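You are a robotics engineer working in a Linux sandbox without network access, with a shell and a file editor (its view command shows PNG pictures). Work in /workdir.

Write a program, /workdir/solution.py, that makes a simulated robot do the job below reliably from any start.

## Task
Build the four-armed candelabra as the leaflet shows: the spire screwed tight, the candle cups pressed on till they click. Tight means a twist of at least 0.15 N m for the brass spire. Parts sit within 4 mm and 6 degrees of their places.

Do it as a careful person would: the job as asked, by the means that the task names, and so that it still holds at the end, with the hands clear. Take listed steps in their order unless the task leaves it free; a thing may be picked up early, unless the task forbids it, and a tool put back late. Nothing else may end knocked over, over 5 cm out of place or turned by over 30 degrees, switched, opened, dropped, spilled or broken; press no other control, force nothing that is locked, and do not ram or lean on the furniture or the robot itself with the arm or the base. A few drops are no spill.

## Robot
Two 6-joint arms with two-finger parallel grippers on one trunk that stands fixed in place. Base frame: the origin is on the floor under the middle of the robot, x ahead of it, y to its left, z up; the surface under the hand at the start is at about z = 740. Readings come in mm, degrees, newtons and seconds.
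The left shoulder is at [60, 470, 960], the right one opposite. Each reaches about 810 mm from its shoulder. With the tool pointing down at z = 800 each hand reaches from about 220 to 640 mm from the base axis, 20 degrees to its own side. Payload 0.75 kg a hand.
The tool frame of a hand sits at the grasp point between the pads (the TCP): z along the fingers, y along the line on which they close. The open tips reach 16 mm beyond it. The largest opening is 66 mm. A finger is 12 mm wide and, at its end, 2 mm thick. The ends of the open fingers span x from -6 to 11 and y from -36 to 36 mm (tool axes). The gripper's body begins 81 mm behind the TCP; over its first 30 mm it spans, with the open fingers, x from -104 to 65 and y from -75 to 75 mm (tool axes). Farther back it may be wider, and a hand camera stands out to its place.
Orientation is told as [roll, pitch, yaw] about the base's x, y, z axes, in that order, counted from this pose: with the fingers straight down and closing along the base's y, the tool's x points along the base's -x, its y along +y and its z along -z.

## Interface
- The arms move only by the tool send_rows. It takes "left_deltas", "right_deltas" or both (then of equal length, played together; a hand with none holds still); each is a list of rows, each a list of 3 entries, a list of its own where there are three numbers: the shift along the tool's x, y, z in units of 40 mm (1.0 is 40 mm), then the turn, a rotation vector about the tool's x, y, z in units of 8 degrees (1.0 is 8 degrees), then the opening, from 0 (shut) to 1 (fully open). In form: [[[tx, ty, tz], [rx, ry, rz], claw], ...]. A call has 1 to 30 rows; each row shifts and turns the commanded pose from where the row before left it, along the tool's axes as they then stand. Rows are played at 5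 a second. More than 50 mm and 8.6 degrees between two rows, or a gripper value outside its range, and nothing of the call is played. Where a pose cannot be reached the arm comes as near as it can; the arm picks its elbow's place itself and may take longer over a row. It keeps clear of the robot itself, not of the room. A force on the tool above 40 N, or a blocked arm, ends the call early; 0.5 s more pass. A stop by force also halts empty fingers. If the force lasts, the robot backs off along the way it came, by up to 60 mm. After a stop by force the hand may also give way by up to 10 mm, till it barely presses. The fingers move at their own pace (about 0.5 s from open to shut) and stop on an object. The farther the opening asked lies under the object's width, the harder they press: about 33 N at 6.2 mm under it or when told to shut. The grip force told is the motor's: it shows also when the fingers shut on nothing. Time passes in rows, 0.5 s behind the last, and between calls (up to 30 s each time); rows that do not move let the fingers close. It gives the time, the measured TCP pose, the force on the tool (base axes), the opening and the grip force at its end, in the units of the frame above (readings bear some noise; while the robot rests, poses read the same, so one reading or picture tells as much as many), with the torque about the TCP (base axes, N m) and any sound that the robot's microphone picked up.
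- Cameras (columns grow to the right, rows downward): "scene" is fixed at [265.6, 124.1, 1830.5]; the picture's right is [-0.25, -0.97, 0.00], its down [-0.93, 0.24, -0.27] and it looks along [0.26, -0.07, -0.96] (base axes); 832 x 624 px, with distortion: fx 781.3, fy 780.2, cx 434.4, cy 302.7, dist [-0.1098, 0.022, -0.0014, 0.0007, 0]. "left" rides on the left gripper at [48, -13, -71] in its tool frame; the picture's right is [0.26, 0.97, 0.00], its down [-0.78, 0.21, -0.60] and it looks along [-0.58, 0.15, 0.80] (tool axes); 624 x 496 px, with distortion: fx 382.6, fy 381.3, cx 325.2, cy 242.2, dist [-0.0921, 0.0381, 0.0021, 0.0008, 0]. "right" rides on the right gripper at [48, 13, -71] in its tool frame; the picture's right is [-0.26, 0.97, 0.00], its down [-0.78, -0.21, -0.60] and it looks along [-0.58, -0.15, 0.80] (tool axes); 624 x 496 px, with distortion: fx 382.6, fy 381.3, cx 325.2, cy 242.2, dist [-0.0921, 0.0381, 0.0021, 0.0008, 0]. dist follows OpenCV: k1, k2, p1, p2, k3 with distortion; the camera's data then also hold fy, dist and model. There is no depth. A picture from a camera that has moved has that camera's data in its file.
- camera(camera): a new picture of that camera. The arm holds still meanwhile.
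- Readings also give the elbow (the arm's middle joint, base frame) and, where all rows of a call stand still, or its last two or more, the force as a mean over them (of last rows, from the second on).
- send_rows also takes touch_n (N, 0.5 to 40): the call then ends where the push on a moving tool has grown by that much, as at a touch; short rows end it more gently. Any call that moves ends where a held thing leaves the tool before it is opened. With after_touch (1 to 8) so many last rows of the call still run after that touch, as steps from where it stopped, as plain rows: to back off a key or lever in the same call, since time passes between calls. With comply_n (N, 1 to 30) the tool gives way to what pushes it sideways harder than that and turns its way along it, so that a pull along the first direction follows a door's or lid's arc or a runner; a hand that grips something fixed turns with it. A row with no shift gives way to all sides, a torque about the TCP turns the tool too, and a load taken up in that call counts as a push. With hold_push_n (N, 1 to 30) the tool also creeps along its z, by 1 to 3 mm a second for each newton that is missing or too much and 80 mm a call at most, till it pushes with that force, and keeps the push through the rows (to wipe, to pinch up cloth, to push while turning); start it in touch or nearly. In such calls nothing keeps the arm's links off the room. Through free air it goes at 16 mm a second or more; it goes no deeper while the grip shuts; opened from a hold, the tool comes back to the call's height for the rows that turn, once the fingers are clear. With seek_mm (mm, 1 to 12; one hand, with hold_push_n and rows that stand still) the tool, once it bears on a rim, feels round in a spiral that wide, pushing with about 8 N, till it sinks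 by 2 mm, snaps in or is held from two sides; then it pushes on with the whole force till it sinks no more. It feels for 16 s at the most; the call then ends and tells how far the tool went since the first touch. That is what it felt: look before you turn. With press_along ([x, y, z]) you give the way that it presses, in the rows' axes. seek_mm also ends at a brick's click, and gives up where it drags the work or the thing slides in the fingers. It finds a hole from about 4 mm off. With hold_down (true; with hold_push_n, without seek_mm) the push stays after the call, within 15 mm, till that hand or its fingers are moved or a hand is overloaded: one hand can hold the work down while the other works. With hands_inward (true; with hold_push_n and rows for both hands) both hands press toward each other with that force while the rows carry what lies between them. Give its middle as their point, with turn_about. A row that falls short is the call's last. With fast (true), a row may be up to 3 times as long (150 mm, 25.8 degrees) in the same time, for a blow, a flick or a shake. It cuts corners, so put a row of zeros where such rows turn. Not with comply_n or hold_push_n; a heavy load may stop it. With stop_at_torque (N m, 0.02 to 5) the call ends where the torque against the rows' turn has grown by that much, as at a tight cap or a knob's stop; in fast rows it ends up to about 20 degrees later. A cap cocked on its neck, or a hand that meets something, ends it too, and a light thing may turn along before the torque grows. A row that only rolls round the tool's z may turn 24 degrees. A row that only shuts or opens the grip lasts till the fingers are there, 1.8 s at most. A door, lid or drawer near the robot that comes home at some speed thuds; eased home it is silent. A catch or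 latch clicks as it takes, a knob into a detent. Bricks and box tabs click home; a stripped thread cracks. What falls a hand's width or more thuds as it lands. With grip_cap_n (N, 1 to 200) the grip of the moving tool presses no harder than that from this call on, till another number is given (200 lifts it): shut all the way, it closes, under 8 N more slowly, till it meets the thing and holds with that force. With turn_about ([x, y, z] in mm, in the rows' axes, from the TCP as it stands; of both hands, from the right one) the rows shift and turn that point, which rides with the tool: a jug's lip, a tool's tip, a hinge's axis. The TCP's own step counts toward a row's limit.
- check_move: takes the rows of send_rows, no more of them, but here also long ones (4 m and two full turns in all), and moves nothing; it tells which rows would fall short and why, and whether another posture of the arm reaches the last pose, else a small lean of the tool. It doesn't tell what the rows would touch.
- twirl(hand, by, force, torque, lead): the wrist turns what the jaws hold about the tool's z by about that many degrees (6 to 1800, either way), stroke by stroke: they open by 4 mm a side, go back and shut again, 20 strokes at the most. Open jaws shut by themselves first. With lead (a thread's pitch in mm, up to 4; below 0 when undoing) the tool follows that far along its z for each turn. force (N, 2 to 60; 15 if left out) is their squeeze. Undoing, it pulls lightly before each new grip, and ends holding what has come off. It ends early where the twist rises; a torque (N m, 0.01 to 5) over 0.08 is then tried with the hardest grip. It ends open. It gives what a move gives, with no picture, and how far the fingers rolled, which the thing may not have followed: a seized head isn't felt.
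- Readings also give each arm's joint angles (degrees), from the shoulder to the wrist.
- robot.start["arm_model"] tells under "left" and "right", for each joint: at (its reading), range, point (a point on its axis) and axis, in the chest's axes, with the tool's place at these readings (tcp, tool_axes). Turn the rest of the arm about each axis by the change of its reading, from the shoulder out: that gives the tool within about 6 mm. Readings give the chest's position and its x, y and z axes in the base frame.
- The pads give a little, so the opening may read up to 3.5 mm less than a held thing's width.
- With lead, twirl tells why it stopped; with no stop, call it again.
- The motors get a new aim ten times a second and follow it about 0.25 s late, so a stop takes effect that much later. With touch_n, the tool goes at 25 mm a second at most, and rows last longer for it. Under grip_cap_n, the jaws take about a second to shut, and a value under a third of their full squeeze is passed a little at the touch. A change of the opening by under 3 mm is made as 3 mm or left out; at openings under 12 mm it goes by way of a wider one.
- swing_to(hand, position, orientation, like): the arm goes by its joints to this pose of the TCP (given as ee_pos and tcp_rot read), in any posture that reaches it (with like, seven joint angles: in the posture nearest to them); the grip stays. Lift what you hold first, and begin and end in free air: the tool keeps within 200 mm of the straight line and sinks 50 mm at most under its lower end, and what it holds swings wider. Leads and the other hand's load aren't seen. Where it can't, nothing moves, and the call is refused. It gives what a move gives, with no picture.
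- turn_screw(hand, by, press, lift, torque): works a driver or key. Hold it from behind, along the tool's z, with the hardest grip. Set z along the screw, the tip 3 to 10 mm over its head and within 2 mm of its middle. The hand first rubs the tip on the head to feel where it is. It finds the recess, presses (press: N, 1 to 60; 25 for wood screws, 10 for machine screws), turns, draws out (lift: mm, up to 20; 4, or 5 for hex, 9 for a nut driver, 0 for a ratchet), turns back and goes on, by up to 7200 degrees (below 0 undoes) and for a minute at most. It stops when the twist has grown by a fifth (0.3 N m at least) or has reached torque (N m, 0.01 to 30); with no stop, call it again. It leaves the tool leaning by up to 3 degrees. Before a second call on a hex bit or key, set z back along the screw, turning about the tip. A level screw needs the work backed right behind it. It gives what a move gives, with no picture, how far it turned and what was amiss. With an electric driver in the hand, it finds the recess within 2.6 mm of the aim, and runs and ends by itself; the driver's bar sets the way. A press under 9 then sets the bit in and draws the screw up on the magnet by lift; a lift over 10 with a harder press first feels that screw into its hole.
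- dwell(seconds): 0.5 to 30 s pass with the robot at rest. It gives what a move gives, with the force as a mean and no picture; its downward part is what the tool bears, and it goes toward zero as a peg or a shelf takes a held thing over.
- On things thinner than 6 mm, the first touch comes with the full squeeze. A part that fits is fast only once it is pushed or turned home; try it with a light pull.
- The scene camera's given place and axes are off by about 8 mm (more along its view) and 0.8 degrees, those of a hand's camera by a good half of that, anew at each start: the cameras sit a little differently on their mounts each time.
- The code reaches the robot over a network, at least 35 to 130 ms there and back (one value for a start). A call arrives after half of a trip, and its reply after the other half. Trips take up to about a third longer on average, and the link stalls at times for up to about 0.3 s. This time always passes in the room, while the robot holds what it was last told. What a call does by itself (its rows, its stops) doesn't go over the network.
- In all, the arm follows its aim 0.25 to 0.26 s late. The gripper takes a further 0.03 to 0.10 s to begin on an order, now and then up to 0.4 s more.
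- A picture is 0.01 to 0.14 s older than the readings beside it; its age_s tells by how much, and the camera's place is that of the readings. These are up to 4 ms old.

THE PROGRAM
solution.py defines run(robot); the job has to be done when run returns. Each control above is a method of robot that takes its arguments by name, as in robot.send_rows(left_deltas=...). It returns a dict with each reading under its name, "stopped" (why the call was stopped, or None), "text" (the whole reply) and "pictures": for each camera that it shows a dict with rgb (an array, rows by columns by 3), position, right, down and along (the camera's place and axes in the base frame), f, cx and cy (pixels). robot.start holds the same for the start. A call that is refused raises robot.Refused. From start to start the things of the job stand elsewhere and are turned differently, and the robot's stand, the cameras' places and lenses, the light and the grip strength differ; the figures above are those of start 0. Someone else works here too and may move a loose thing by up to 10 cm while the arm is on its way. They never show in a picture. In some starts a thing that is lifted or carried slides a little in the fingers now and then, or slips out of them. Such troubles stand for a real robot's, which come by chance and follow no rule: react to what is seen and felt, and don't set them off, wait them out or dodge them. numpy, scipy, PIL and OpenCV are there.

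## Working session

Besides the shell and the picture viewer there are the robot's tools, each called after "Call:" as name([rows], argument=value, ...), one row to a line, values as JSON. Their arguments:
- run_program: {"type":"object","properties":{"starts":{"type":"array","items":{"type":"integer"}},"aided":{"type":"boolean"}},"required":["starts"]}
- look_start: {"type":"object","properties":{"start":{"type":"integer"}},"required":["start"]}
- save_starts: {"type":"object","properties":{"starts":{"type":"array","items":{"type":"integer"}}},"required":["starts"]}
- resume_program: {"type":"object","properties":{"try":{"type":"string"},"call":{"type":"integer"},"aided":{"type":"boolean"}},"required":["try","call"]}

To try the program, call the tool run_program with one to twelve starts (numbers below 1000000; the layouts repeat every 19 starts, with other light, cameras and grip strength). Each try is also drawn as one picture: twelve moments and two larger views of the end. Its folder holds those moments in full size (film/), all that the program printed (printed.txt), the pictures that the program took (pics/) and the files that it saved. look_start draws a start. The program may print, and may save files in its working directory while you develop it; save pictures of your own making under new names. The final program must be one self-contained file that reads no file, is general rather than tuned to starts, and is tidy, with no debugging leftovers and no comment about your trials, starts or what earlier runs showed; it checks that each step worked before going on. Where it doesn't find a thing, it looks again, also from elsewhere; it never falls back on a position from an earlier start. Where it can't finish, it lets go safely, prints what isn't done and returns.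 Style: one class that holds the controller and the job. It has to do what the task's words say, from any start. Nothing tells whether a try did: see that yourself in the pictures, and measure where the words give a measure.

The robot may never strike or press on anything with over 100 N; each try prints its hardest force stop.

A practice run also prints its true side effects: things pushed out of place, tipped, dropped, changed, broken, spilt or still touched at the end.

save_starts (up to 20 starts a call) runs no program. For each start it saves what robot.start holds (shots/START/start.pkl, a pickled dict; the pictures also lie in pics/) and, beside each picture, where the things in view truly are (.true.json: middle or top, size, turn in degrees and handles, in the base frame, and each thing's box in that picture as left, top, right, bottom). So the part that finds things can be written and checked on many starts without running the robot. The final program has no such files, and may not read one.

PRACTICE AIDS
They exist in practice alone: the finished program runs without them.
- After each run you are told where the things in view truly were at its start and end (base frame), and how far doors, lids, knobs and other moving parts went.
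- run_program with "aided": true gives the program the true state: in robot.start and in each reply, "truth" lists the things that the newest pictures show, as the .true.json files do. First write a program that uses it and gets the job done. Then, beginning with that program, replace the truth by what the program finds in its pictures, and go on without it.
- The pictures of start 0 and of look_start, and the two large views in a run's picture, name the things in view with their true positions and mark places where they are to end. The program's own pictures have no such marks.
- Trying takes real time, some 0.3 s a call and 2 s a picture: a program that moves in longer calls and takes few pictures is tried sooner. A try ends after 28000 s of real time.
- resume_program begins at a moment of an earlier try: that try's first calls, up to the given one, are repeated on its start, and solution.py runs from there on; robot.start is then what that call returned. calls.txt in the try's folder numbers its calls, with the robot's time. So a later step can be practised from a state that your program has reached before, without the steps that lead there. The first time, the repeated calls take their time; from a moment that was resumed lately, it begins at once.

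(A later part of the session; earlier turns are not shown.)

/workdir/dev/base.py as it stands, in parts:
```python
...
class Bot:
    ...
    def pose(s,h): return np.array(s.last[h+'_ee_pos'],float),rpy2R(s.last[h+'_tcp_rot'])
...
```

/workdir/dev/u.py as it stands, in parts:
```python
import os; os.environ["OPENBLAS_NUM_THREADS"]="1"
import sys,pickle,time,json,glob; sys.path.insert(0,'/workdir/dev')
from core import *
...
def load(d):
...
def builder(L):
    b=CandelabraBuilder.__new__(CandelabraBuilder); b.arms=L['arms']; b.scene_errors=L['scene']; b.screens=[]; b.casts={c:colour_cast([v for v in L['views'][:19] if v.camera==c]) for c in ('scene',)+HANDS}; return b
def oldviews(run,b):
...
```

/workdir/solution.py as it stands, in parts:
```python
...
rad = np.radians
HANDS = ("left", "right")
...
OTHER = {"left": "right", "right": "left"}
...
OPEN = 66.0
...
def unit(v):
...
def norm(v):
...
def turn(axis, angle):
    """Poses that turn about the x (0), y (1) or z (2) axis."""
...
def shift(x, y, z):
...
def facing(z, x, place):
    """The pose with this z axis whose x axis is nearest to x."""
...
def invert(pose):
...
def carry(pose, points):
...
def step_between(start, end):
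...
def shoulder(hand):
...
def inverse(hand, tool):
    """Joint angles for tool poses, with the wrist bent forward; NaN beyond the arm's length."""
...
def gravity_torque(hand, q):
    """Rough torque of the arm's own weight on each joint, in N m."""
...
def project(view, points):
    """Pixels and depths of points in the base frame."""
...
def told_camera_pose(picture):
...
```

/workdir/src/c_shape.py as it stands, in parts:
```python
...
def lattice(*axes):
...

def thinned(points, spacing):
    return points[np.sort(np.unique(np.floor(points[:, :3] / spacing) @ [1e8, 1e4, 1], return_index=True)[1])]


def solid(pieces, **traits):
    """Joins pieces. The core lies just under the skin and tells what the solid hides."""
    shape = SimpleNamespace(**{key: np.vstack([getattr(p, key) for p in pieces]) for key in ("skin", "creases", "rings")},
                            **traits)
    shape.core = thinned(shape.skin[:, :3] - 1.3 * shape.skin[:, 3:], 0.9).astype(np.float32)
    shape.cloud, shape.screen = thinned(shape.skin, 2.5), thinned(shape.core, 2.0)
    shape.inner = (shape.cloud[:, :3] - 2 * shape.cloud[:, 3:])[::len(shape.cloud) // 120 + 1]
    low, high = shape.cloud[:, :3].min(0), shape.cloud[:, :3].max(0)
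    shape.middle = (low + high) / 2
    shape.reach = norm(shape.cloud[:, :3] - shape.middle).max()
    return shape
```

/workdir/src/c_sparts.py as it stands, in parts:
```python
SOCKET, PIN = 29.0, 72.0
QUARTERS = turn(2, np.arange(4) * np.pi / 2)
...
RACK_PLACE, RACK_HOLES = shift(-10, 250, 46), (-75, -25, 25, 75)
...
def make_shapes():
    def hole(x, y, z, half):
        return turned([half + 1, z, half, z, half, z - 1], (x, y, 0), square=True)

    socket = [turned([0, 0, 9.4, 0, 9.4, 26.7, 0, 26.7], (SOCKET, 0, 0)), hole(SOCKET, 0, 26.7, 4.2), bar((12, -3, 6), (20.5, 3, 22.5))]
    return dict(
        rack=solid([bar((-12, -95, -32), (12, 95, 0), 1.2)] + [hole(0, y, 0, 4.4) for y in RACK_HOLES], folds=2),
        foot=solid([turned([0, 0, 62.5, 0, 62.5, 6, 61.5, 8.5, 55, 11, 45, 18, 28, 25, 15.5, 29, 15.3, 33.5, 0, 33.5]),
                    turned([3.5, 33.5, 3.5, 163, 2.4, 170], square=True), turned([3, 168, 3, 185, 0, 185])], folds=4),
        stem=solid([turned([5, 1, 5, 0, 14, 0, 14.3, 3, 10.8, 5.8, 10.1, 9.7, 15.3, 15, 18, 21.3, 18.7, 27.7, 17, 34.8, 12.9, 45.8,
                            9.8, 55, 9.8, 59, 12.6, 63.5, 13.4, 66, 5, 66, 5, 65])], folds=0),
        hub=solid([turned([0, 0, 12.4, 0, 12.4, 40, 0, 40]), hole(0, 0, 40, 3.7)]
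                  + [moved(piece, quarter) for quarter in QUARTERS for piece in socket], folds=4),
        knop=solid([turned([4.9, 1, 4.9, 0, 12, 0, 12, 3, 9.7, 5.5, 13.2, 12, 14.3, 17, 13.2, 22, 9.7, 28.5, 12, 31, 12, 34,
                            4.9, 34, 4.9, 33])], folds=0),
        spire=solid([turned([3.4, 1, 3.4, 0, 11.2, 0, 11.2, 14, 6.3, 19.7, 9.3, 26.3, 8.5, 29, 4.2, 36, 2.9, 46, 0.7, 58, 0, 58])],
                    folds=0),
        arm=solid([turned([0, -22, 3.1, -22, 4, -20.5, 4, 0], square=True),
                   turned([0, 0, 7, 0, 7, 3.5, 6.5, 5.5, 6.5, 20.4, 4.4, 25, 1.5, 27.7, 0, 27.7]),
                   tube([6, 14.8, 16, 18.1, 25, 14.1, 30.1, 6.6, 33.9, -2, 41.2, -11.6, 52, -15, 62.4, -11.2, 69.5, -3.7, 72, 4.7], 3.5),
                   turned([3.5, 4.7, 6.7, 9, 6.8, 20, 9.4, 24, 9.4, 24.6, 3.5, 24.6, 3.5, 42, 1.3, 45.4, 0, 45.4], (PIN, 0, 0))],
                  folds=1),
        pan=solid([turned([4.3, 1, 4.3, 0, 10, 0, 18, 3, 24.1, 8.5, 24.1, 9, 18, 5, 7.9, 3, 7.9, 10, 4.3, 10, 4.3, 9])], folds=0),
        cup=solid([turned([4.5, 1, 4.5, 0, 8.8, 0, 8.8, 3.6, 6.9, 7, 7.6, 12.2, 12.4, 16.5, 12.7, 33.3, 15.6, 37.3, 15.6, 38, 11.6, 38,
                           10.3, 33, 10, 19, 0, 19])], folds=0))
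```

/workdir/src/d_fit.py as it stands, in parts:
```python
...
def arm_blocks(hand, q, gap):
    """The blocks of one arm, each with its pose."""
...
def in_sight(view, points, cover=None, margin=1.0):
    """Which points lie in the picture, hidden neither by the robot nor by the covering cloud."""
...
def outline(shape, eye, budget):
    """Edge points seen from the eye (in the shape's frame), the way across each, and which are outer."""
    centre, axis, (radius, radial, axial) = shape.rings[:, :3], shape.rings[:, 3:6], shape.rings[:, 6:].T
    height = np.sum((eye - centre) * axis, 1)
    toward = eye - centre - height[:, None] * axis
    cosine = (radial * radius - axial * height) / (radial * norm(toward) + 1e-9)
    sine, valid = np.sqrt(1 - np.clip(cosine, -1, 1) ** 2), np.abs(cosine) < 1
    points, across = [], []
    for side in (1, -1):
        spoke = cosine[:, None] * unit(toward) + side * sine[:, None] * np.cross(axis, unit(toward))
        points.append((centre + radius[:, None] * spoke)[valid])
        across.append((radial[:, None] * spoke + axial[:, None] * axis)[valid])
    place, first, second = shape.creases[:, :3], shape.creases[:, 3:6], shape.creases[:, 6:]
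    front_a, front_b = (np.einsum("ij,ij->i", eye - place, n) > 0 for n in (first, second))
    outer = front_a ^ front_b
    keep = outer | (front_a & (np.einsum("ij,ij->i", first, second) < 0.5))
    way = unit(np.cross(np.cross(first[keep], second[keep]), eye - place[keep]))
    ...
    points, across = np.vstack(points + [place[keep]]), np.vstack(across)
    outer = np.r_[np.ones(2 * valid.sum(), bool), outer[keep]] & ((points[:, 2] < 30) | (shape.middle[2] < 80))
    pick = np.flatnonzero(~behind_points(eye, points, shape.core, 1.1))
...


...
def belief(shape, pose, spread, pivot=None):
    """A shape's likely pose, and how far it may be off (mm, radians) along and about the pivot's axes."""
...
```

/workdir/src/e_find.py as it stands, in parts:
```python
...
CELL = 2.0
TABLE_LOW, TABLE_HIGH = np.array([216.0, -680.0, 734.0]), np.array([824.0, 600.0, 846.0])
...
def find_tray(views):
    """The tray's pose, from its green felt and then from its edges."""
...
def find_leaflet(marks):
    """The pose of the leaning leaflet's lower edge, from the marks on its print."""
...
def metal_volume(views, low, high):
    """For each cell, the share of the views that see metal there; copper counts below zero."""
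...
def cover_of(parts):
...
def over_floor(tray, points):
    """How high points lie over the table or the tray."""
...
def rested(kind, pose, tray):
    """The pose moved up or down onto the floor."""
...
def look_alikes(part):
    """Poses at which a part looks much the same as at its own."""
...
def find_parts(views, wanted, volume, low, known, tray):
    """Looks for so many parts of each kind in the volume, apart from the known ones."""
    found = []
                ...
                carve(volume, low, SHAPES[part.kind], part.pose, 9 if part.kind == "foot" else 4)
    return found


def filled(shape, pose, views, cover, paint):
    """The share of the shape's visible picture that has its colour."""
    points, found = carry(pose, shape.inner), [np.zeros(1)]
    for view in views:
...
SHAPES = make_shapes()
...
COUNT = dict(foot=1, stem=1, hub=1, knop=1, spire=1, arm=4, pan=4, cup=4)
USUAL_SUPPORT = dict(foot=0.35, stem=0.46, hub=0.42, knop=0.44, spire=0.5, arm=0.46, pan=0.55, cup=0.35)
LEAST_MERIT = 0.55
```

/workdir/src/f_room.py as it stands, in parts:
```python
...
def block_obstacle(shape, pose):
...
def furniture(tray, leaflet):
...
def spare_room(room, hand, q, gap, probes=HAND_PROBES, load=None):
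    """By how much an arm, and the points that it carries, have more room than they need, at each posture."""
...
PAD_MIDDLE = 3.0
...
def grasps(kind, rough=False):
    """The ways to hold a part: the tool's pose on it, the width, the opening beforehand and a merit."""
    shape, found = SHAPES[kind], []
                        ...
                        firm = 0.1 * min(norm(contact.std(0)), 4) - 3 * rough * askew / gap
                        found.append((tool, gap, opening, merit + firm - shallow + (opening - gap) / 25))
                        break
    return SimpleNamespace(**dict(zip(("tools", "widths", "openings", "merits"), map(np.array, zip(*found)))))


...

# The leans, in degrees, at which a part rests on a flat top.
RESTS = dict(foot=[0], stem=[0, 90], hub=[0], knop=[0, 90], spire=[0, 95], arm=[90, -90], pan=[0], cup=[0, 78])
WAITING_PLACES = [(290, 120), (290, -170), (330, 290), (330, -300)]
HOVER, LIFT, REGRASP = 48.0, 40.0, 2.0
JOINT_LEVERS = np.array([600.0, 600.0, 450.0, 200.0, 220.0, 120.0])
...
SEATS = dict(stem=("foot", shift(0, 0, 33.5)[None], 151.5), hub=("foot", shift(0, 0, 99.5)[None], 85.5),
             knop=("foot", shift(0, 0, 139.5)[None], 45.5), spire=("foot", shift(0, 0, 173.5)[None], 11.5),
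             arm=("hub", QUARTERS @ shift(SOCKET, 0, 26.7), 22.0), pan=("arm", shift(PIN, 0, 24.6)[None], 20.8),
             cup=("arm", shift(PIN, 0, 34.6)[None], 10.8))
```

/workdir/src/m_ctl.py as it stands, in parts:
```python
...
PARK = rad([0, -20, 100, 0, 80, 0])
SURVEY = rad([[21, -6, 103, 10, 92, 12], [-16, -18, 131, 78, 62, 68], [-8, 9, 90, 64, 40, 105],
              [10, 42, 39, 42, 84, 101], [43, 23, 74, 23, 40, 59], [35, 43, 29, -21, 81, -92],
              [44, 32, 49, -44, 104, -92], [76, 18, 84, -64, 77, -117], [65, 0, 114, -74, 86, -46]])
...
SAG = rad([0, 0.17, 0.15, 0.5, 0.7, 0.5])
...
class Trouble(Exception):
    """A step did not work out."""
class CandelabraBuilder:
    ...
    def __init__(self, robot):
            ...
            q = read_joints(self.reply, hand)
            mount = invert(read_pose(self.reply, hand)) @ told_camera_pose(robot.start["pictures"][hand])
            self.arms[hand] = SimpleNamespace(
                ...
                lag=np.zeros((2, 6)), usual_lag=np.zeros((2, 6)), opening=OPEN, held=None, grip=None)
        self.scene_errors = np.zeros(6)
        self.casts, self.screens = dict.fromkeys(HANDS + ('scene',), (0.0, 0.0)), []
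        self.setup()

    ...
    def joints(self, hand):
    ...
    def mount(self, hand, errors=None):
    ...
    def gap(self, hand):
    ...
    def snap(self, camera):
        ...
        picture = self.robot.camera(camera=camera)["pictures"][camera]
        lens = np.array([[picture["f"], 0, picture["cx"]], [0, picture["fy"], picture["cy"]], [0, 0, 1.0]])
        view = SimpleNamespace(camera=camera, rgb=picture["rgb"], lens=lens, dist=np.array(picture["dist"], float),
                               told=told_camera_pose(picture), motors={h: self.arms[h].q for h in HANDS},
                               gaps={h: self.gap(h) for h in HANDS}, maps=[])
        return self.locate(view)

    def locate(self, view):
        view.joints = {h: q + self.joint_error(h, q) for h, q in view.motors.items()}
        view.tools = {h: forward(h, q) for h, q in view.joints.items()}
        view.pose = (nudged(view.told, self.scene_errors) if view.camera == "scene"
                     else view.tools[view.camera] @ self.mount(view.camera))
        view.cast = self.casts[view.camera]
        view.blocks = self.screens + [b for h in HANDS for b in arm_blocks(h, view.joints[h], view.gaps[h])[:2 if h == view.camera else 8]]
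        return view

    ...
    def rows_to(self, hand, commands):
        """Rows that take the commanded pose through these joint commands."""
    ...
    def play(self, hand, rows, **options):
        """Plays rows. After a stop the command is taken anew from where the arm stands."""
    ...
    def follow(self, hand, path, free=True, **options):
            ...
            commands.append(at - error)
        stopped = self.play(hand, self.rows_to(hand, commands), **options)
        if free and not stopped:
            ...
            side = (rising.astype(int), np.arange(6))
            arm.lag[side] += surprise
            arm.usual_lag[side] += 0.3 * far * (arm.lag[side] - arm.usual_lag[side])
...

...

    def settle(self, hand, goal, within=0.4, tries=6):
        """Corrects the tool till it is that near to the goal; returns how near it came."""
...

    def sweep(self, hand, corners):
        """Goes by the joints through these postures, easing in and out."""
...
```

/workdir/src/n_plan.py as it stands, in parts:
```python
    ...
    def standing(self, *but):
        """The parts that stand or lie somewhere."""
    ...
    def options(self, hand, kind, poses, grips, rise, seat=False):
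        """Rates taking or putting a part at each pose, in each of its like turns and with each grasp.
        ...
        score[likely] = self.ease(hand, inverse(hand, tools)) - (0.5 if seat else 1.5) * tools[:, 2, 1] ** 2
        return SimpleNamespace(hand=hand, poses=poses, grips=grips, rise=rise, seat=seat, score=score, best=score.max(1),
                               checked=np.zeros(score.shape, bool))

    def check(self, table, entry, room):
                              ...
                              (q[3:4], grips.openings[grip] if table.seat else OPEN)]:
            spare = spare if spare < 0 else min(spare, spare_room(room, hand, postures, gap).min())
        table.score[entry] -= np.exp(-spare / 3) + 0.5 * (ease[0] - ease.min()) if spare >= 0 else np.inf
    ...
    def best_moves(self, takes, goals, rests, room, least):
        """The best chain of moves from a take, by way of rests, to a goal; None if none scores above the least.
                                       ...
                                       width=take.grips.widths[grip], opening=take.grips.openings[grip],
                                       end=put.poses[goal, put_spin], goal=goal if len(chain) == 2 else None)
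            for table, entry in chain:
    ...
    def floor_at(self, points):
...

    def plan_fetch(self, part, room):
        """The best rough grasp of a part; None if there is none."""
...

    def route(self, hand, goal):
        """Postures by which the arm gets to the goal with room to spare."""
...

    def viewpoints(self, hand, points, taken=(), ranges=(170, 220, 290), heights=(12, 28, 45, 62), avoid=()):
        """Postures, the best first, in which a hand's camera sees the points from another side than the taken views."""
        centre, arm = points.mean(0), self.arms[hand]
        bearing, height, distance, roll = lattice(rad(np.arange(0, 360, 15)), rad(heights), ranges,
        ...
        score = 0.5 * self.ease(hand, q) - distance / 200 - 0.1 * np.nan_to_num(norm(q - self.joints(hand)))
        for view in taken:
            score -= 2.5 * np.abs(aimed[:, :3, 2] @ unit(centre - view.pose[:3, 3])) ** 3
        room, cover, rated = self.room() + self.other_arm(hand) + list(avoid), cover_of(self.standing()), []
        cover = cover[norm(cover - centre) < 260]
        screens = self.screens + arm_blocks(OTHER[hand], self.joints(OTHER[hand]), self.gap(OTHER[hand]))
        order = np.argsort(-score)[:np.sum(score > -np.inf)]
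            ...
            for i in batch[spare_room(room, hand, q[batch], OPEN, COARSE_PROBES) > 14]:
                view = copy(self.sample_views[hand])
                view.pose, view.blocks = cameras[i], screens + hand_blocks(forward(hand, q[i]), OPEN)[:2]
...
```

```bash
cd /workdir && cat > dev/ed.py <<'EOF'
def sub(f,a,b,cnt=1):
    f='/workdir/'+(f if '/' in f else 'src/'+f); s=open(f).read(); assert a in s,(f,a); open(f,'w').write(s.replace(a,b,cnt))
def between(f,a,b,new):
    f='/workdir/'+(f if '/' in f else 'src/'+f); s=open(f).read(); i=s.index(a); j=s.index(b,i+1) if b else len(s); open(f,'w').write(s[:i]+new+s[j:])
EOF
python3 - <<'EOF'
import sys; sys.path.insert(0,'dev')
from ed import *
# shapes
sub('c_shape.py','def solid(pieces, **traits):','def solid(pieces, folds=1, rod=False):')
sub('c_shape.py','''for key in ("skin", "creases", "rings")},
                            **traits)''','''for key in ("skin", "creases", "rings")},
                            folds=folds, rod=rod)''')
sub('c_shape.py','"""Joins pieces. The core lies just under the skin and tells what the solid hides."""','"""Joins pieces. It looks the same after so many turns about z (0: round), and may have the steel rod on z.\n\n    The core lies just under the skin and tells what the solid hides."""')
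sub('c_shape.py','def thinned(','''def cropped(piece, centre, radius):
    return SimpleNamespace(**{key: table[norm(table[:, :3] - centre) < radius] for key, table in vars(piece).items()})


def thinned(''')
sub('c_sparts.py','0, 185])], folds=4)','0, 185])], folds=4, rod=True)')
sub('d_fit.py','outer = np.r_[np.ones(2 * valid.sum(), bool), outer[keep]] & ((points[:, 2] < 30) | (shape.middle[2] < 80))',
 'outer = np.r_[np.ones(2 * valid.sum(), bool), outer[keep]] & ~(shape.rod & (norm(points[:, :2]) < 5.2) & (points[:, 2] < 186))')
sub('d_fit.py','"""Edge points seen from the eye (in the shape\'s frame), the way across each, and which are outer."""','"""Edge points seen from the eye (in the shape\'s frame), the way across each, and which bound the brass."""')
# controller
between('m_ctl.py','        self.casts, self.screens','    # ----','''        self.casts, self.sample_views = dict.fromkeys(HANDS + ("scene",), (0.0, 0.0)), {}
        self.tray = self.leaflet = self.rack = self.site = None
        self.furniture, self.parts, self.built = [], [], []
        self.chance = np.random.default_rng(0)

''')
between('m_ctl.py','        lens = np.array','    def locate','''        lens = np.array([[picture["f"], 0, picture["cx"]], [0, picture["fy"], picture["cy"]], [0, 0, 1.0]])
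        told = told_camera_pose(picture)
        if camera in HANDS:
            arm = self.arms[camera]
            crept = inverse(camera, told @ invert(arm.mount))
            arm.q = crept if np.abs(crept - arm.q).max() < rad(2) else arm.q
        view = SimpleNamespace(camera=camera, rgb=picture["rgb"], lens=lens, dist=np.array(picture["dist"], float), told=told,
                               motors={h: self.arms[h].q for h in HANDS}, gaps={h: self.gap(h) for h in HANDS}, maps=[])
        self.sample_views[camera] = view
        return self.locate(view)

''')
sub('m_ctl.py','view.blocks = self.screens + [b','view.blocks = [b')
sub('m_ctl.py','stopped = self.play(hand, self.rows_to(hand, commands), **options)','stopped = self.play(hand, self.rows_to(hand, commands + commands[-1:] * 2), **options)')
sub('m_ctl.py','arm.lag[side] += surprise','arm.lag[side] += 0.5 * surprise')
sub('m_ctl.py','within=0.4, tries=6','within=1.0, tries=3')
sub('n_plan.py','screens = self.screens + arm_blocks','screens = arm_blocks')
sub('dev/u.py','b.screens=[]; ','')
# planner: held parts and leeway
sub('n_plan.py','grips=grips, rise=rise, seat=seat, score=score, best=score.max(1),\n                               checked','grips=grips, rise=rise, seat=seat, score=score,\n                               best=score.max(1), checked')
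sub('n_plan.py','spare = spare if spare < 0 else min(spare, spare_room(room, hand, postures, gap).min())','spare = spare if spare < 0 else min(spare, spare_room(room, hand, postures, gap).min() + grips.leeways[grip])')
sub('f_room.py','found.append((tool, gap, opening, merit + firm - shallow + (opening - gap) / 25))','found.append((tool, gap, opening, merit + firm - shallow + (opening - gap) / 25, 2.0 * rough))')
sub('f_room.py','''    return SimpleNamespace(**dict(zip(("tools", "widths", "openings", "merits"), map(np.array, zip(*found)))))
''','''    return found


def grasp_table(found):
    return SimpleNamespace(**dict(zip(("tools", "widths", "openings", "merits", "leeways"), map(np.array, zip(*found)))))
''')
sub('f_room.py','the opening beforehand and a merit."""','the opening beforehand, a merit and a leeway."""')
between('n_plan.py','    def plan_fetch','    def route','''    def plan_take(self, part, room, rough=False):
        """The best grasp of a part, whatever is to follow; None if there is none."""
        grips = grasp_table(grasps(part.kind, rough))
        takes = [self.options(hand, part.kind, part.pose[None], grips, LIFT) for hand in HANDS]
        return self.best_moves(takes, takes, [], room, -30)

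    def plan_move(self, part, goals, rise, least=-12.0, regrasp=True):
        """The first move of the best way to bring a part, held or not, to one of the goals; None if there is no way."""
        room, holder = self.room(part), next((arm for arm in self.arms.values() if arm.held is part), None)
        hold = [(invert(holder.grip), holder.width, holder.release, 0.0, 2.5)] if holder else []
        grips = grasp_table(hold + grasps(part.kind))
        takes = [self.options(hand, part.kind, part.pose[None], grips, LIFT) for hand in HANDS]
        fits = [self.options(hand, part.kind, goals, grips, rise, True) for hand in HANDS]
        for take, put in zip(takes, fits) if holder else ():
            take.checked[:], take.best[:] = True, -np.inf
            take.best[0, 0] = 0 if holder is self.arms[take.hand] else -np.inf
            put.best[:, 0] += 0 if holder.firm else -np.inf
        move = self.best_moves(takes, fits, [], room, least)
        least = move.score if move else least
        if regrasp and least < -REGRASP and (holder or self.best_moves(takes, takes, [], room, -30)):
            poses = self.rests(part)
            rests = [self.options(hand, part.kind, poses, grips, LIFT) for hand in HANDS]
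            move = self.best_moves(takes, fits, rests, room, least) or move
        return move

''')
sub('f_room.py','''arm=("hub", QUARTERS @ shift(SOCKET, 0, 26.7), 22.0)''','''arm=("hub", QUARTERS @ shift(SOCKET, 0, 26.7), TENON)''')
sub('c_sparts.py','SOCKET, PIN = 29.0, 72.0','SOCKET, PIN, TENON = 29.0, 72.0, 22.0')
EOF
cat > src/o_job.py <<'EOF'

    # ------------------------------------------------------------ going and looking

    def moved(self, hand, stopped):
        """Makes sure that a move has ended freely, with the load still in the hand."""
        arm = self.arms[hand]
        if arm.held and self.gap(hand) < 0.6 * arm.width - 2:
            part, arm.held = arm.held, None
            part.pose, part.sure = rested(part.kind, self.tool(hand) @ arm.grip, self.tray), False
            raise Trouble(f"the {part.kind} has slipped out")
        if stopped:
            raise Trouble(f"the {hand} arm was stopped: {stopped}")

    def go(self, hand, goal):
        """Takes the arm to a posture if there is a free way; tells whether there was."""
        path = self.route(hand, goal) if np.isfinite(goal).all() else None
        if path is not None:
            self.moved(hand, self.sweep(hand, path))
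        return path is not None

    def park(self, hand):
        return np.abs(self.joints(hand) - PARK).max() < 0.1 or self.go(hand, PARK)

    def travel(self, hand, tool):
        if not self.go(hand, inverse(hand, tool)) and not (self.park(OTHER[hand]) and self.go(hand, inverse(hand, tool))):
            raise Trouble(f"the {hand} arm has no free way")

    def look(self, hand, points, eyes=(), **wishes):
        """A view of the points from another side than from these eyes; an empty list if none can be had."""
        self.arms[hand].opening = OPEN
        for q in self.viewpoints(hand, points, eyes, **wishes):
            if self.go(hand, q):
                return [self.snap(hand)]
        return []

    def eye(self, hand, tool):
        return (tool @ self.mount(hand))[:3, 3]

    def survey(self):
        """Pictures of the whole table from all cameras."""
        views = []
        for hand in HANDS:
            for q in SURVEY:
                views += [self.snap(hand)] if self.go(hand, q) else []
            self.park(hand)
        return [self.snap("scene")] + views

    def search(self, views, low=TABLE_LOW, high=TABLE_HIGH):
        """Looks for the parts whose places are not known."""
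        volume = metal_volume(views, low, high)
        cells = np.argwhere(volume)
        x, y, z = carry(invert(self.leaflet), low + cells * CELL).T
        volume[tuple(cells[(x > 0.57 * z - 4) & (np.abs(y) < 230) | (over_floor(self.tray, low + cells * CELL) < -1)].T)] = 0
        known = [p for p in self.standing() if p.sure]
        wanted = {kind: count - sum(p.kind == kind and p.sure for p in self.parts) for kind, count in COUNT.items()}
        for found in find_parts(views, wanted, volume, low, known, self.tray):
            missed = [p for p in self.parts if p.kind == found.kind and not p.sure]
            if missed:
                part = min(missed, key=lambda p: norm(p.pose[:3, 3] - found.pose[:3, 3]))
                part.pose, part.sure = found.pose, True
            else:
                self.parts.append(SimpleNamespace(kind=found.kind, pose=found.pose, sure=True, failures=0))

    def refit(self, part, views):
        """Fits a loose part to new views; returns by how many mm it was off. It counts as missing if they don't show it."""
        cover, before = cover_of(self.standing(part)), part.pose
        fits = [judge(part.kind, before, views, cover, self.tray, spans, 220) for spans in ((3, 2, 1.5), (9, 7, 5, 3, 2, 1.5))]
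        best = max(fits, key=lambda p: p.merit)
        best = max([best] + [judge(part.kind, pose, views, cover, self.tray, (3, 2, 1.5), 220) for pose in look_alikes(best)[1:]],
                   key=lambda p: p.merit * (1.03 if p is best else 1))
        if best.merit < LEAST_MERIT:
            part.sure = False
            raise Trouble(f"the {part.kind} is not where it was")
        part.pose = best.pose if SHAPES[part.kind].folds else nearest_like(part.kind, best.pose, before)
        return norm(carry(part.pose, SHAPES[part.kind].inner) - carry(before, SHAPES[part.kind].inner)).max()

    def held_belief(self, hand, doubt=1.0):
        """Where the held part is; it can slide along the pads and turn, most easily about the line on which they close."""
        arm, tool = self.arms[hand], self.tool(hand)
        return belief(SHAPES[arm.held.kind], tool @ arm.grip, doubt * np.array([2, 0.5, 2, 0.04, 0.12, 0.04]),
                      tool @ shift(PAD_MIDDLE, 0, 8))

    # ------------------------------------------------------------ taking and setting down

    def grip(self, hand, opening, **options):
        arm = self.arms[hand]
        arm.opening = opening
        return self.play(hand, self.rows_to(hand, [arm.command] * 4), **options)

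    def take(self, part, move, plan):
        """Looks at a part, planning anew if it lies otherwise than thought, and lifts it. Returns the hand."""
        views, shape = [], SHAPES[part.kind]
        for _ in range(4):
            hand, grasp = move.hand, invert(part.pose) @ move.start @ move.grasp
            arm, hover = self.arms[hand], part.pose @ grasp @ shift(0, 0, -HOVER)
            self.park(OTHER[hand])
            views = views or self.look(hand, carry(part.pose, shape.inner), [self.eye(hand, hover)])
            arm.opening = OPEN
            self.travel(hand, hover)
            views.append(self.snap(hand))
            if self.refit(part, views) < 2.5:
                break
            move = plan()
            if not move:
                raise Trouble(f"the {part.kind} cannot be taken as it lies")
        else:
            raise Trouble(f"the {part.kind} does not lie still")
        tool, arm.opening = part.pose @ grasp, move.opening
        self.moved(hand, self.glide(hand, tool @ shift(0, 0, -24)))
        self.settle(hand, tool @ shift(0, 0, -24), 1.5, 1)
        self.moved(hand, self.glide(hand, tool, 6, free=False))
        self.grip(hand, 0)
        if not -4 < self.gap(hand) - move.width < 3.5:
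            self.grip(hand, move.opening)
            self.glide(hand, tool @ shift(0, 0, -HOVER))
            raise Trouble(f"the fingers have missed the {part.kind}")
        arm.held, arm.grip, arm.width, arm.release, arm.firm = part, invert(grasp), move.width, move.opening, move.firm
        self.moved(hand, self.glide(hand, shift(0, 0, LIFT) @ tool, 7, free=False))
        seen = fit([self.held_belief(hand)], [self.snap(hand)], (6, 4, 2, 1.5), cover_of(self.standing()))
        arm.grip, part.pose = invert(self.tool(hand)) @ seen.pose, seen.pose
        return hand

    def let_go(self, hand):
        """Opens the fingers and draws them back."""
        arm = self.arms[hand]
        part, tool = arm.held, self.tool(hand)
        part.pose, arm.held = tool @ arm.grip, None
        self.play(hand, self.rows_to(hand, [arm.q - SAG * gravity_torque(hand, arm.q)]))
        self.grip(hand, arm.release)
        self.moved(hand, self.glide(hand, tool @ shift(0, 0, -HOVER), 7, free=False))

    def set_down(self, hand, pose):
        arm = self.arms[hand]
        part, tool = arm.held, pose @ invert(arm.grip)
        self.travel(hand, shift(0, 0, LIFT - 10) @ tool)
        seen = fit([self.held_belief(hand)], [self.snap(hand)], (6, 4, 2, 1.5), cover_of(self.standing()))
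        arm.grip = invert(self.tool(hand)) @ seen.pose
        tool = (pose if SHAPES[part.kind].folds else nearest_like(part.kind, pose, seen.pose)) @ invert(arm.grip)
        self.moved(hand, self.glide(hand, shift(0, 0, 8) @ tool, 8))
        self.moved(hand, self.glide(hand, shift(0, 0, -2.5) @ tool, 3, free=False))
        self.let_go(hand)
        part.pose = rested(part.kind, part.pose, self.tray)

    # ------------------------------------------------------------ putting a part on its seat

    def follow_work(self, views, others=()):
        """Fits the candelabra, as far as it is built, to new views; returns how far it has moved, as a pose."""
        foot = self.built[0].pose
        shape = solid([moved(SHAPES[p.kind], invert(foot) @ p.pose) for p in self.built], rod=True)
        work = belief(shape, foot, (4, 4, 1.5, 0.004, 0.004, 0.02), foot)
        fit([work, *others], views, (8, 5, 3, 2), cover_of([]), [0.2] + [1.5] * (len(views) - 1), 400)
        if work.support < LEAST_SUPPORT:
            raise Trouble("the candelabra is not where it was")
        change = work.pose @ invert(foot)
        for part in self.built:
            part.pose = change @ part.pose
        return change

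    def sight(self, hand, goal, slide, hosts, views):
        """Measures the held part and the mouth of its seat in the same views; returns the goal as it truly lies."""
        arm, frame = self.arms[hand], hosts[0].pose
        held = self.held_belief(hand)
        if hosts is self.built:
            goal, frame = self.follow_work(views, [held]) @ goal, hosts[0].pose
        mouth = goal @ shift(0, 0, 0 if arm.held.kind == "arm" else slide)
        centre, cover = (invert(frame) @ mouth)[:3, 3], cover_of(self.standing())
        shape = solid([cropped(moved(SHAPES[p.kind], invert(frame) @ p.pose), centre, MOUTH_RANGE) for p in hosts],
                      rod=hosts is self.built)
        seat = belief(shape, frame, (2, 2, 1.5, 0.015, 0.015, 0.015), mouth)
        fit([seat, held], views, (4, 2.5, 1.5, 1), cover[norm(cover - mouth[:3, 3]) > MOUTH_RANGE + 6],
            [0.2] + [1.5] * (len(views) - 1), 300)
        arm.grip = invert(self.tool(hand)) @ held.pose
        goal = seat.pose @ invert(frame) @ goal
        return goal if SHAPES[arm.held.kind].folds else nearest_like(arm.held.kind, goal, held.pose)

    def height_over(self, hand, goal):
        """Where the held part's leading end is, in the axes of its goal."""
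        arm = self.arms[hand]
        end = shift(0, 0, -TENON * (arm.held.kind == "arm"))
        return (invert(goal @ end) @ self.tool(hand) @ arm.grip @ end)[:3, 3]

    def slide_on(self, hand, goal, slide):
        """Lowers the held part along its seat's axis, feeling about where it catches. Tells how far from home it is."""
        arm, caught = self.arms[hand], 0
        while caught < 9:
            height = self.height_over(hand, goal)[2]
            aim = max(height - (5 if caught else 9 if height > slide - 22 else 36), -3)
            angle, reach = 2.4 * caught, np.interp(caught, [1, 2, 8], [0, 1, 2.2])
            twist = rad(0.7 * caught) * (-1) ** caught * (SHAPES[arm.held.kind].folds > 0)
            target = goal @ shift(reach * np.cos(angle), reach * np.sin(angle), aim) @ turn(2, twist)
            self.moved(hand, self.glide(hand, target @ invert(arm.grip), 3 if height - aim < 10 else 6, free=False))
            reached = self.height_over(hand, goal)[2]
            if reached < 1.5:
                break
            caught = caught + 1 if reached > aim + 2.5 else 0
        return reached

    def put_on(self, hand, goal, slide, hosts):
        """Puts the held part on its seat, while the other hand watches from the side."""
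        arm, helper, eyes = self.arms[hand], OTHER[hand], []
        part = arm.held
        self.travel(hand, goal @ shift(0, 0, slide + 12) @ invert(arm.grip))
        for _ in range(3):
            way = goal @ shift(0, 0, np.linspace(0, slide, 4)) @ invert(arm.grip)
            avoid = [block_obstacle(*b) for tool in [*way, way[0] @ shift(0, 0, -HOVER)] for b in arm_blocks(hand, inverse(hand, tool), OPEN)[:7]
                     if np.isfinite(b[1]).all()]
            mouth = carry(goal, lattice([-5, 5], [-5, 5], np.array([-3, 4, 11]) + (0 if part.kind == "arm" else slide)))
            side = self.look(helper, mouth, eyes + [self.eye(hand, self.tool(hand))], heights=(8, 20, 35), avoid=avoid)
            eyes += [view.pose[:3, 3] for view in side]
            for again in range(3):
                views = [self.snap(hand)] + ([self.snap(helper) for _ in side] if again else side)
                goal = self.sight(hand, goal, slide, hosts, views)
                near = norm(self.height_over(hand, goal) - [0, 0, slide + 4]) < 3
                self.settle(hand, goal @ shift(0, 0, slide + 4) @ invert(arm.grip))
                if near:
                    break
            if self.slide_on(hand, goal, slide) < (slide + 1 if part.kind in ("spire", "cup") else 0.4 * slide):
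                self.let_go(hand)
                return goal, [self.snap(hand)] + [self.snap(helper) for _ in side]
            self.moved(hand, self.glide(hand, goal @ shift(0, 0, slide + 12) @ invert(arm.grip), 6, free=False))
        raise Trouble(f"the {part.kind} does not go on")

    def measure_seat(self, part, goal, views):
        """Fits a part that was put on, and tells where it is in the axes of its seat; None if it isn't there."""
        seen = belief(SHAPES[part.kind], part.pose, (1.5, 1.5, 4, 0.04, 0.04, 0.04))
        goal = self.follow_work(views, [seen]) @ goal
        part.pose = seen.pose
        return (invert(goal) @ seen.pose)[:3, 3] if seen.support > LEAST_SUPPORT else None

    # ------------------------------------------------------------ the steps

    def open_seats(self, kind):
        """The seats that wait for a part of this kind, the hardest to reach first."""
        if kind == "foot":
            return [self.site]
        host, seats, _ = SEATS[kind]
        seats = [p.pose @ seat for p in self.built if p.kind == host for seat in seats]
        seats = [s for s in seats if all(p.kind != kind or norm(p.pose[:2, 3] - s[:2, 3]) > 15 for p in self.built)]
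        return sorted(seats, key=lambda s: -norm(s[:3, 3] - shoulder("left" if kind == "arm" else "right")))

    def loose(self, kind):
        return [p for p in self.parts if p.kind == kind and p.sure and not any(p is b for b in self.built)]

    def advance(self, kind):
        """Moves one part of this kind onto its seat, or nearer to that."""
        goals, slide = np.array(self.open_seats(kind)[:1]), 20 if kind == "foot" else SEATS[kind][2]
        move = part = None
        for regrasp in (False, True):
            for candidate in self.loose(kind):
                better = self.plan_move(candidate, goals, slide + 12, move.score if move else -12, regrasp)
                move, part = (better, candidate) if better else (move, part)
        if move:
            hand = self.take(part, move, lambda: self.plan_move(part, goals, slide + 12))
        else:
            raise Trouble(f"no {kind} can be taken")
        move = self.plan_move(part, goals, slide + 12, -30)
        if not move:
            raise Trouble(f"the {kind} cannot be put anywhere")
        if kind == "foot":
            self.set_down(hand, move.end)
            self.built.append(part)
        elif move.goal is not None:
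            goal, views = self.put_on(hand, move.end, slide, self.built)
            self.offset = self.measure_seat(part, goal, views)
            self.built.append(part)
        elif kind == "arm" and move.end[2, 2] > 0.9:
            self.put_on(hand, move.end, TENON, [self.rack])
        else:
            self.set_down(hand, move.end)

    def get_ready(self):
        """Calibrates the robot and finds the tray, the leaflet and the parts."""
        for hand in HANDS:
            self.moved(hand, self.sweep(hand, [PARK]))
        views = self.survey()
        marks = self.calibrate(views).marks
        self.tray, self.leaflet = find_tray(views), find_leaflet(marks)
        self.furniture = furniture(self.tray, self.leaflet)
        self.rack = SimpleNamespace(kind="rack", pose=self.tray @ RACK_PLACE, sure=True)
        self.parts.append(self.rack)
        self.search(views)
        self.site = facing(self.tray[:3, 2], np.array([1.0, 0, 0]), [325, 10, self.floor_at(np.array([325, 10]))])
EOF
python3 - <<'EOF'
import sys; sys.path.insert(0,'/workdir/dev')
from ed import *
sub('f_room.py','# The leans, in degrees','''def nearest_like(kind, pose, other):
    """Among the poses at which a part looks as at this one, the nearest to the other."""
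    folds, between = SHAPES[kind].folds, invert(pose) @ other
    angle = np.arctan2(between[1, 0] - between[0, 1], between[0, 0] + between[1, 1])
    return pose @ turn(2, np.round(angle * folds / (2 * np.pi)) * 2 * np.pi / folds if folds else angle)


# The leans, in degrees''')
sub('f_room.py','HOVER, LIFT, REGRASP = 48.0, 40.0, 2.0','HOVER, LIFT, REGRASP, MOUTH_RANGE = 48.0, 40.0, 2.0, 48.0')
sub('e_find.py','LEAST_MERIT = 0.55','LEAST_MERIT, LEAST_SUPPORT = 0.55, 0.1')
sub('n_plan.py','end=put.poses[goal, put_spin], goal=','firm=not take.grips.leeways[grip], end=put.poses[goal, put_spin],\n                                       goal=')
sub('n_plan.py','def viewpoints(self, hand, points, taken=(),','def viewpoints(self, hand, points, eyes,')
sub('n_plan.py','from another side than the taken views."""','from another side than these eyes."""')
sub('n_plan.py','''        for view in taken:
            score -= 2.5 * np.abs(aimed[:, :3, 2] @ unit(centre - view.pose[:3, 3])) ** 3''','''        for eye in eyes:
            score -= 2.5 * np.abs(aimed[:, :3, 2] @ unit(centre - eye)) ** 3''')
sub('n_plan.py','centre, arm = points.mean(0), self.arms[hand]','centre = points.mean(0)')
EOF
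cat > dev/harness.py <<'EOF'


import pickle, time, os, traceback, glob
np.set_printoptions(precision=1, suppress=True, linewidth=200)
cv2.setNumThreads(1)
LOG=open('log.txt','a',buffering=1)
def log(*a): print(*a,file=LOG)
FITS=[]
_fit=fit
def fit(beliefs,*a,**k):
    before=[b.pose for b in beliefs]; r=_fit(beliefs,*a,**k); FITS.append((beliefs,before)); del FITS[:-12]; return r
def _overlay(v,items,centre,radius,size=330):
    c,d=project(v,centre[None]); r=min(radius*v.lens[0,0]/max(d[0],30),330); s=size/2/r; M=np.array([[s,0,size/2-s*c[0,0]],[0,s,size/2-s*c[0,1]]])
    im=cv2.warpAffine(np.ascontiguousarray(v.rgb[...,::-1]),M,(size,size),flags=cv2.INTER_CUBIC)
    for (sh,T),col in zip(items,((0,0,255),(255,255,0),(0,255,0))):
        P,A,O=outline(sh,carry(invert(T),v.pose[None,:3,3])[0],int(150*max(1,sh.reach/radius)**1.5)); P=carry(T,P)
        if len(P):
            for p in project(v,P[in_sight(v,P)])[0]@M[:,:2].T+M[:,2]: cv2.circle(im,(int(p[0]*16),int(p[1]*16)),14,col,-1,cv2.LINE_AA,4)
    return im
def sd(a,b): d=step_between(a,b); return f'{d[:3]}{np.degrees(d[3:])}'
def tilt(T): return round(float(np.degrees(np.arccos(-T[2,2]))))
class Dev(CandelabraBuilder):
    def __init__(self, robot):
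        self.all_views=[]; self.calls=[]; self.t0=time.time(); self.ncall=0; self.nfig=0; super().__init__(robot); os.makedirs('fig',exist_ok=True)
    def say(self,*a): log(f'[{self.ncall}]',*a)
    def fig(self,label,views,items,centre,radius):
        if not views: return
        im=np.hstack([_overlay(v,items,centre,radius) for v in views[-3:]]); self.nfig+=1
        cv2.putText(im,f'{self.ncall} {label}',(4,16),0,.55,(255,255,255),2); cv2.imwrite(f'fig/{self.ncall:04d}_{self.nfig:03d}_{label}.jpg',im)
    def call(self, control, **a):
        self.ncall+=1; r=super().call(control, **a)
        self.calls.append((self.ncall,control,{k:v for k,v in a.items() if 'deltas' not in k},{k:v for k,v in r.items() if k not in('pictures','truth')},{h:(x.q,x.command) for h,x in self.arms.items()}))
        if r['stopped']: self.say('   STOP',control,r['stopped'])
        for k in r:
            if 'sound' in k or 'hear' in k: self.say('   SOUND',r[k])
        return r
    def snap(self, camera):
        self.ncall+=1; v=super().snap(camera); v.ncall=self.ncall; w=copy(v); w.rgb=w.blocks=None; w.maps=[]; self.all_views.append(w); return v
    def calibrate(self,views):
        r=super().calibrate(views); self.say('calib',r.sightings,'jitter',np.sqrt((r.jitter[:,:3]**2).mean()).round(2)); return r
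    def refit(self,part,views):
        before=part.pose; merits=[]; global judge; j=judge
        def spy(*a,**k): r=j(*a,**k); merits.append(round(float(r.merit),2)); return r
        judge=spy
        try: return super().refit(part,views)
        finally:
            judge=j; sh=SHAPES[part.kind]; self.say('  refit',part.kind,merits,sd(before@shift(*sh.middle),part.pose@shift(*sh.middle)),f'low {over_floor(self.tray,carry(part.pose,sh.cloud[:,:3])).min():.1f}')
            self.fig('refit_'+part.kind,views,[(sh,part.pose)],carry(part.pose,sh.middle[None])[0],sh.reach*1.3)
    def take(self,part,move,plan):
        self.say('take',part.kind,part.pose[:3,3].round(),move.hand,'tilt',tilt(move.start@move.grasp),tilt(move.end@move.grasp),f'w {move.width:.1f} score {move.score:.1f}','seat' if move.goal is not None else 'rest',f't={time.time()-self.t0:.0f}')
        h=super().take(part,move,plan); (b,),(T,)=FITS[-1]; self.say(f'  held gap {self.gap(h):.1f} F {self.reply[h+"_grip_force"]} sup {b.support:.2f} n {b.count}',sd(np.eye(4),b.motion))
        self.fig('held_'+part.kind,b.views,[(b.shape,b.pose)],carry(b.pose,b.shape.middle[None])[0],b.shape.reach*1.3); return h
    def follow_work(self,views,others=()):
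        try: return super().follow_work(views,others)
        finally:
            b=FITS[-1][0][0]; self.say(f'  work sup {b.support:.2f} n {b.count}',sd(np.eye(4),b.motion),'slack',*[(a.pose-v.pose)[:3,3] for a,v in zip(b.views[1:],views[1:])])
    def sight(self,hand,goal,slide,hosts,views):
        g=super().sight(hand,goal,slide,hosts,views); s,h=FITS[-1][0]; a=self.arms[hand]
        self.say(f'  sight seat {s.support:.2f}/{s.count}',sd(np.eye(4),s.motion),f'held {h.support:.2f}/{h.count}',sd(np.eye(4),h.motion),'at',self.height_over(hand,g))
        self.fig('sight_'+a.held.kind,s.views,[(s.shape,s.pose),(h.shape,h.pose)],s.pivot[:3,3]+[0,0,6],40); return g
    def slide_on(self,hand,goal,slide):
        self.trace=(hand,goal); self.steps=[self.height_over(hand,goal)]
        try: return super().slide_on(hand,goal,slide)
        finally: self.trace=None; self.say('  slide',slide,*self.steps)
    trace=None
    def glide(self,hand,*a,**k):
        r=super().glide(hand,*a,**k)
        if self.trace and self.arms[hand].held: self.steps.append(self.height_over(*self.trace))
        return r
    def measure_seat(self,part,goal,views):
        r=super().measure_seat(part,goal,views); w,s=FITS[-1][0]; self.say('  seated',part.kind,r,f'sup {s.support:.2f}/{s.count}',np.degrees(step_between(goal,part.pose)[3:]))
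        self.fig('seated_'+part.kind,s.views,[(w.shape,w.pose),(s.shape,s.pose)],carry(s.pose,s.shape.middle[None])[0],max(45,s.shape.reach*1.3)); return r
    def set_down(self,hand,pose):
        self.say('  set down',pose[:3,3].round(),tilt(pose@invert(self.arms[hand].grip))); return super().set_down(hand,pose)
    KEEP=('arms','scene_errors','casts','sample_views','tray','leaflet','rack','site','parts','built','ncall')
    def save(self):
        for v in self.sample_views.values(): v.maps=[]; v.blocks=None
        pickle.dump({k:getattr(self,k) for k in self.KEEP},open(f'state_{self.ncall}.pkl','wb')); self.say('state saved')
    def restore(self,run,call):
        self.__dict__.update(pickle.load(open(glob.glob(f'/workdir/runs/{run}*/state_{call}.pkl')[0],'rb'))); self.furniture=furniture(self.tray,self.leaflet)
        self.call('dwell',seconds=.5)
    def dump(self, name='log.pkl'):
        pickle.dump(dict(views=self.all_views,calls=self.calls,arms=self.arms,scene=self.scene_errors,casts=self.casts),open(name,'wb'))
EOF
cat > dev/exp6.py <<'EOF'
def run(robot):
    b=Dev(robot)
    try:
        b.get_ready(); b.say('found',len(b.parts)-1); b.save()
        for kind in ('foot','stem','hub','knop'):
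            for i in range(4):
                if any(p.kind==kind for p in b.built): break
                b.advance(kind); b.save()
    except Exception: log(traceback.format_exc())
    finally: b.say(f't={time.time()-b.t0:.0f} cpu={time.process_time():.0f}'); b.dump()
EOF
dev/mk.sh dev/exp6.py; python3 -m pyflakes solution.py 2>&1 | head
```

```text
python3.13: No module named pyflakes
```

Call:
run_program(starts=[7], aided=true)

```text
start 7: the program ran to its end; ended at 131 s after 53 calls; force stops 0; side effects: cd foot is still touched; picture: runs/015_start7/film.png
truly, at the start (base frame, mm): candelabra foot middle [507.0, -108.0, 845.0], turned 171.0 degrees; baluster stem middle [441.0, 325.0, 773.0], turned -162.0 degrees; four-way hub middle [606.0, 181.0, 772.0], turned -45.0 degrees; copper knop middle [540.0, 77.0, 769.0], turned -91.0 degrees; scroll arm middle [507.0, 269.0, 781.0], turned 79.0 degrees; drip pan middle [451.0, -244.0, 765.0], turned -90.0 degrees; scroll arm middle [614.0, 312.0, 757.0], turned 72.0 degrees; drip pan middle [451.0, -334.0, 765.0], turned -90.0 degrees; scroll arm middle [483.0, 54.0, 760.0], turned 160.0 degrees; drip pan middle [536.0, -244.0, 765.0], turned -90.0 degrees; scroll arm middle [402.0, 128.0, 755.0], turned -12.0 degrees; drip pan middle [536.0, -334.0, 765.0], turned -90.0 degrees; brass spire middle [613.0, -97.0, 763.0], turned 74.0 degrees; candle cup middle [613.0, 21.0, 765.0], turned 146.0 degrees; candle cup middle [596.0, -311.0, 765.0], turned 114.0 degrees; candle cup middle [573.0, -428.0, 758.0], turned -104.0 degrees
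truly, at the end (base frame, mm): candelabra foot middle [504.0, -112.0, 845.0], turned 172.0 degrees; baluster stem middle [441.0, 325.0, 773.0], turned -162.0 degrees; four-way hub middle [606.0, 181.0, 772.0], turned -45.0 degrees; copper knop middle [540.0, 77.0, 769.0], turned -91.0 degrees; scroll arm middle [507.0, 269.0, 781.0], turned 79.0 degrees; drip pan middle [451.0, -244.0, 765.0], turned -90.0 degrees; scroll arm middle [615.0, 312.0, 757.0], turned 72.0 degrees; drip pan middle [451.0, -334.0, 765.0], turned -90.0 degrees; scroll arm middle [483.0, 54.0, 760.0], turned 160.0 degrees; drip pan middle [536.0, -244.0, 765.0], turned -90.0 degrees; scroll arm middle [402.0, 128.0, 755.0], turned -12.0 degrees; drip pan middle [536.0, -334.0, 765.0], turned -90.0 degrees; brass spire middle [613.0, -97.0, 763.0], turned 74.0 degrees; candle cup middle [613.0, 21.0, 765.0], turned 146.0 degrees; candle cup middle [596.0, -311.0, 765.0], turned 115.0 degrees; candle cup middle [573.0, -428.0, 758.0], turned -105.0 degrees
```

```bash
cd /workdir && cat runs/015*/log.txt
```

```text
[41] calib [425 174 144 175 144 477 328 116 256 238  82 182 204 104 384 342 143 168 203] jitter 0.12
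[41] found 17
[41] state saved
[41] take foot [ 506. -106.  748.] right tilt 80 80 w 6.3 score 1.0 seat t=85
[45]   refit foot [1.33, 1.36, 1.31, 1.11, 1.33] [ 0.6 -0.1  0.1][-0.2  0.1  4.2] low -0.2
[48]   refit foot [1.32, 1.32, 1.32, 1.01, 1.31] [-0.1 -0.1 -0.1][0.1 0.  1.4] low -0.3
[53]   held gap 7.1 F 29.9 sup 0.22 n 22 [-0.1  0.1  0.4][ 0.3 -2.1  1.4]
[53]   set down [325.  10. 737.] 82
Traceback (most recent call last):
  File "solution.py", line 1792, in run
    b.advance(kind); b.save()
    ~~~~~~~~~^^^^^^
  File "solution.py", line 1679, in advance
    self.set_down(hand, move.end)
    ~~~~~~~~~~~~~^^^^^^^^^^^^^^^^
  File "solution.py", line 1775, in set_down
    self.say('  set down',pose[:3,3].round(),tilt(pose@invert(self.arms[hand].grip))); return super().set_down(hand,pose)
                                                                                              ~~~~~~~~~~~~~~~~^^^^^^^^^^^
  File "solution.py", line 1554, in set_down
    self.travel(hand, shift(0, 0, LIFT - 10) @ tool)
    ~~~~~~~~~~~^^^^^^^^^^^^^^^^^^^^^^^^^^^^^^^^^^^^^
  File "solution.py", line 1445, in travel
    raise Trouble(f"the {hand} arm has no free way")
<run_path>.Trouble: the right arm has no free way

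[53] t=118 cpu=38
```

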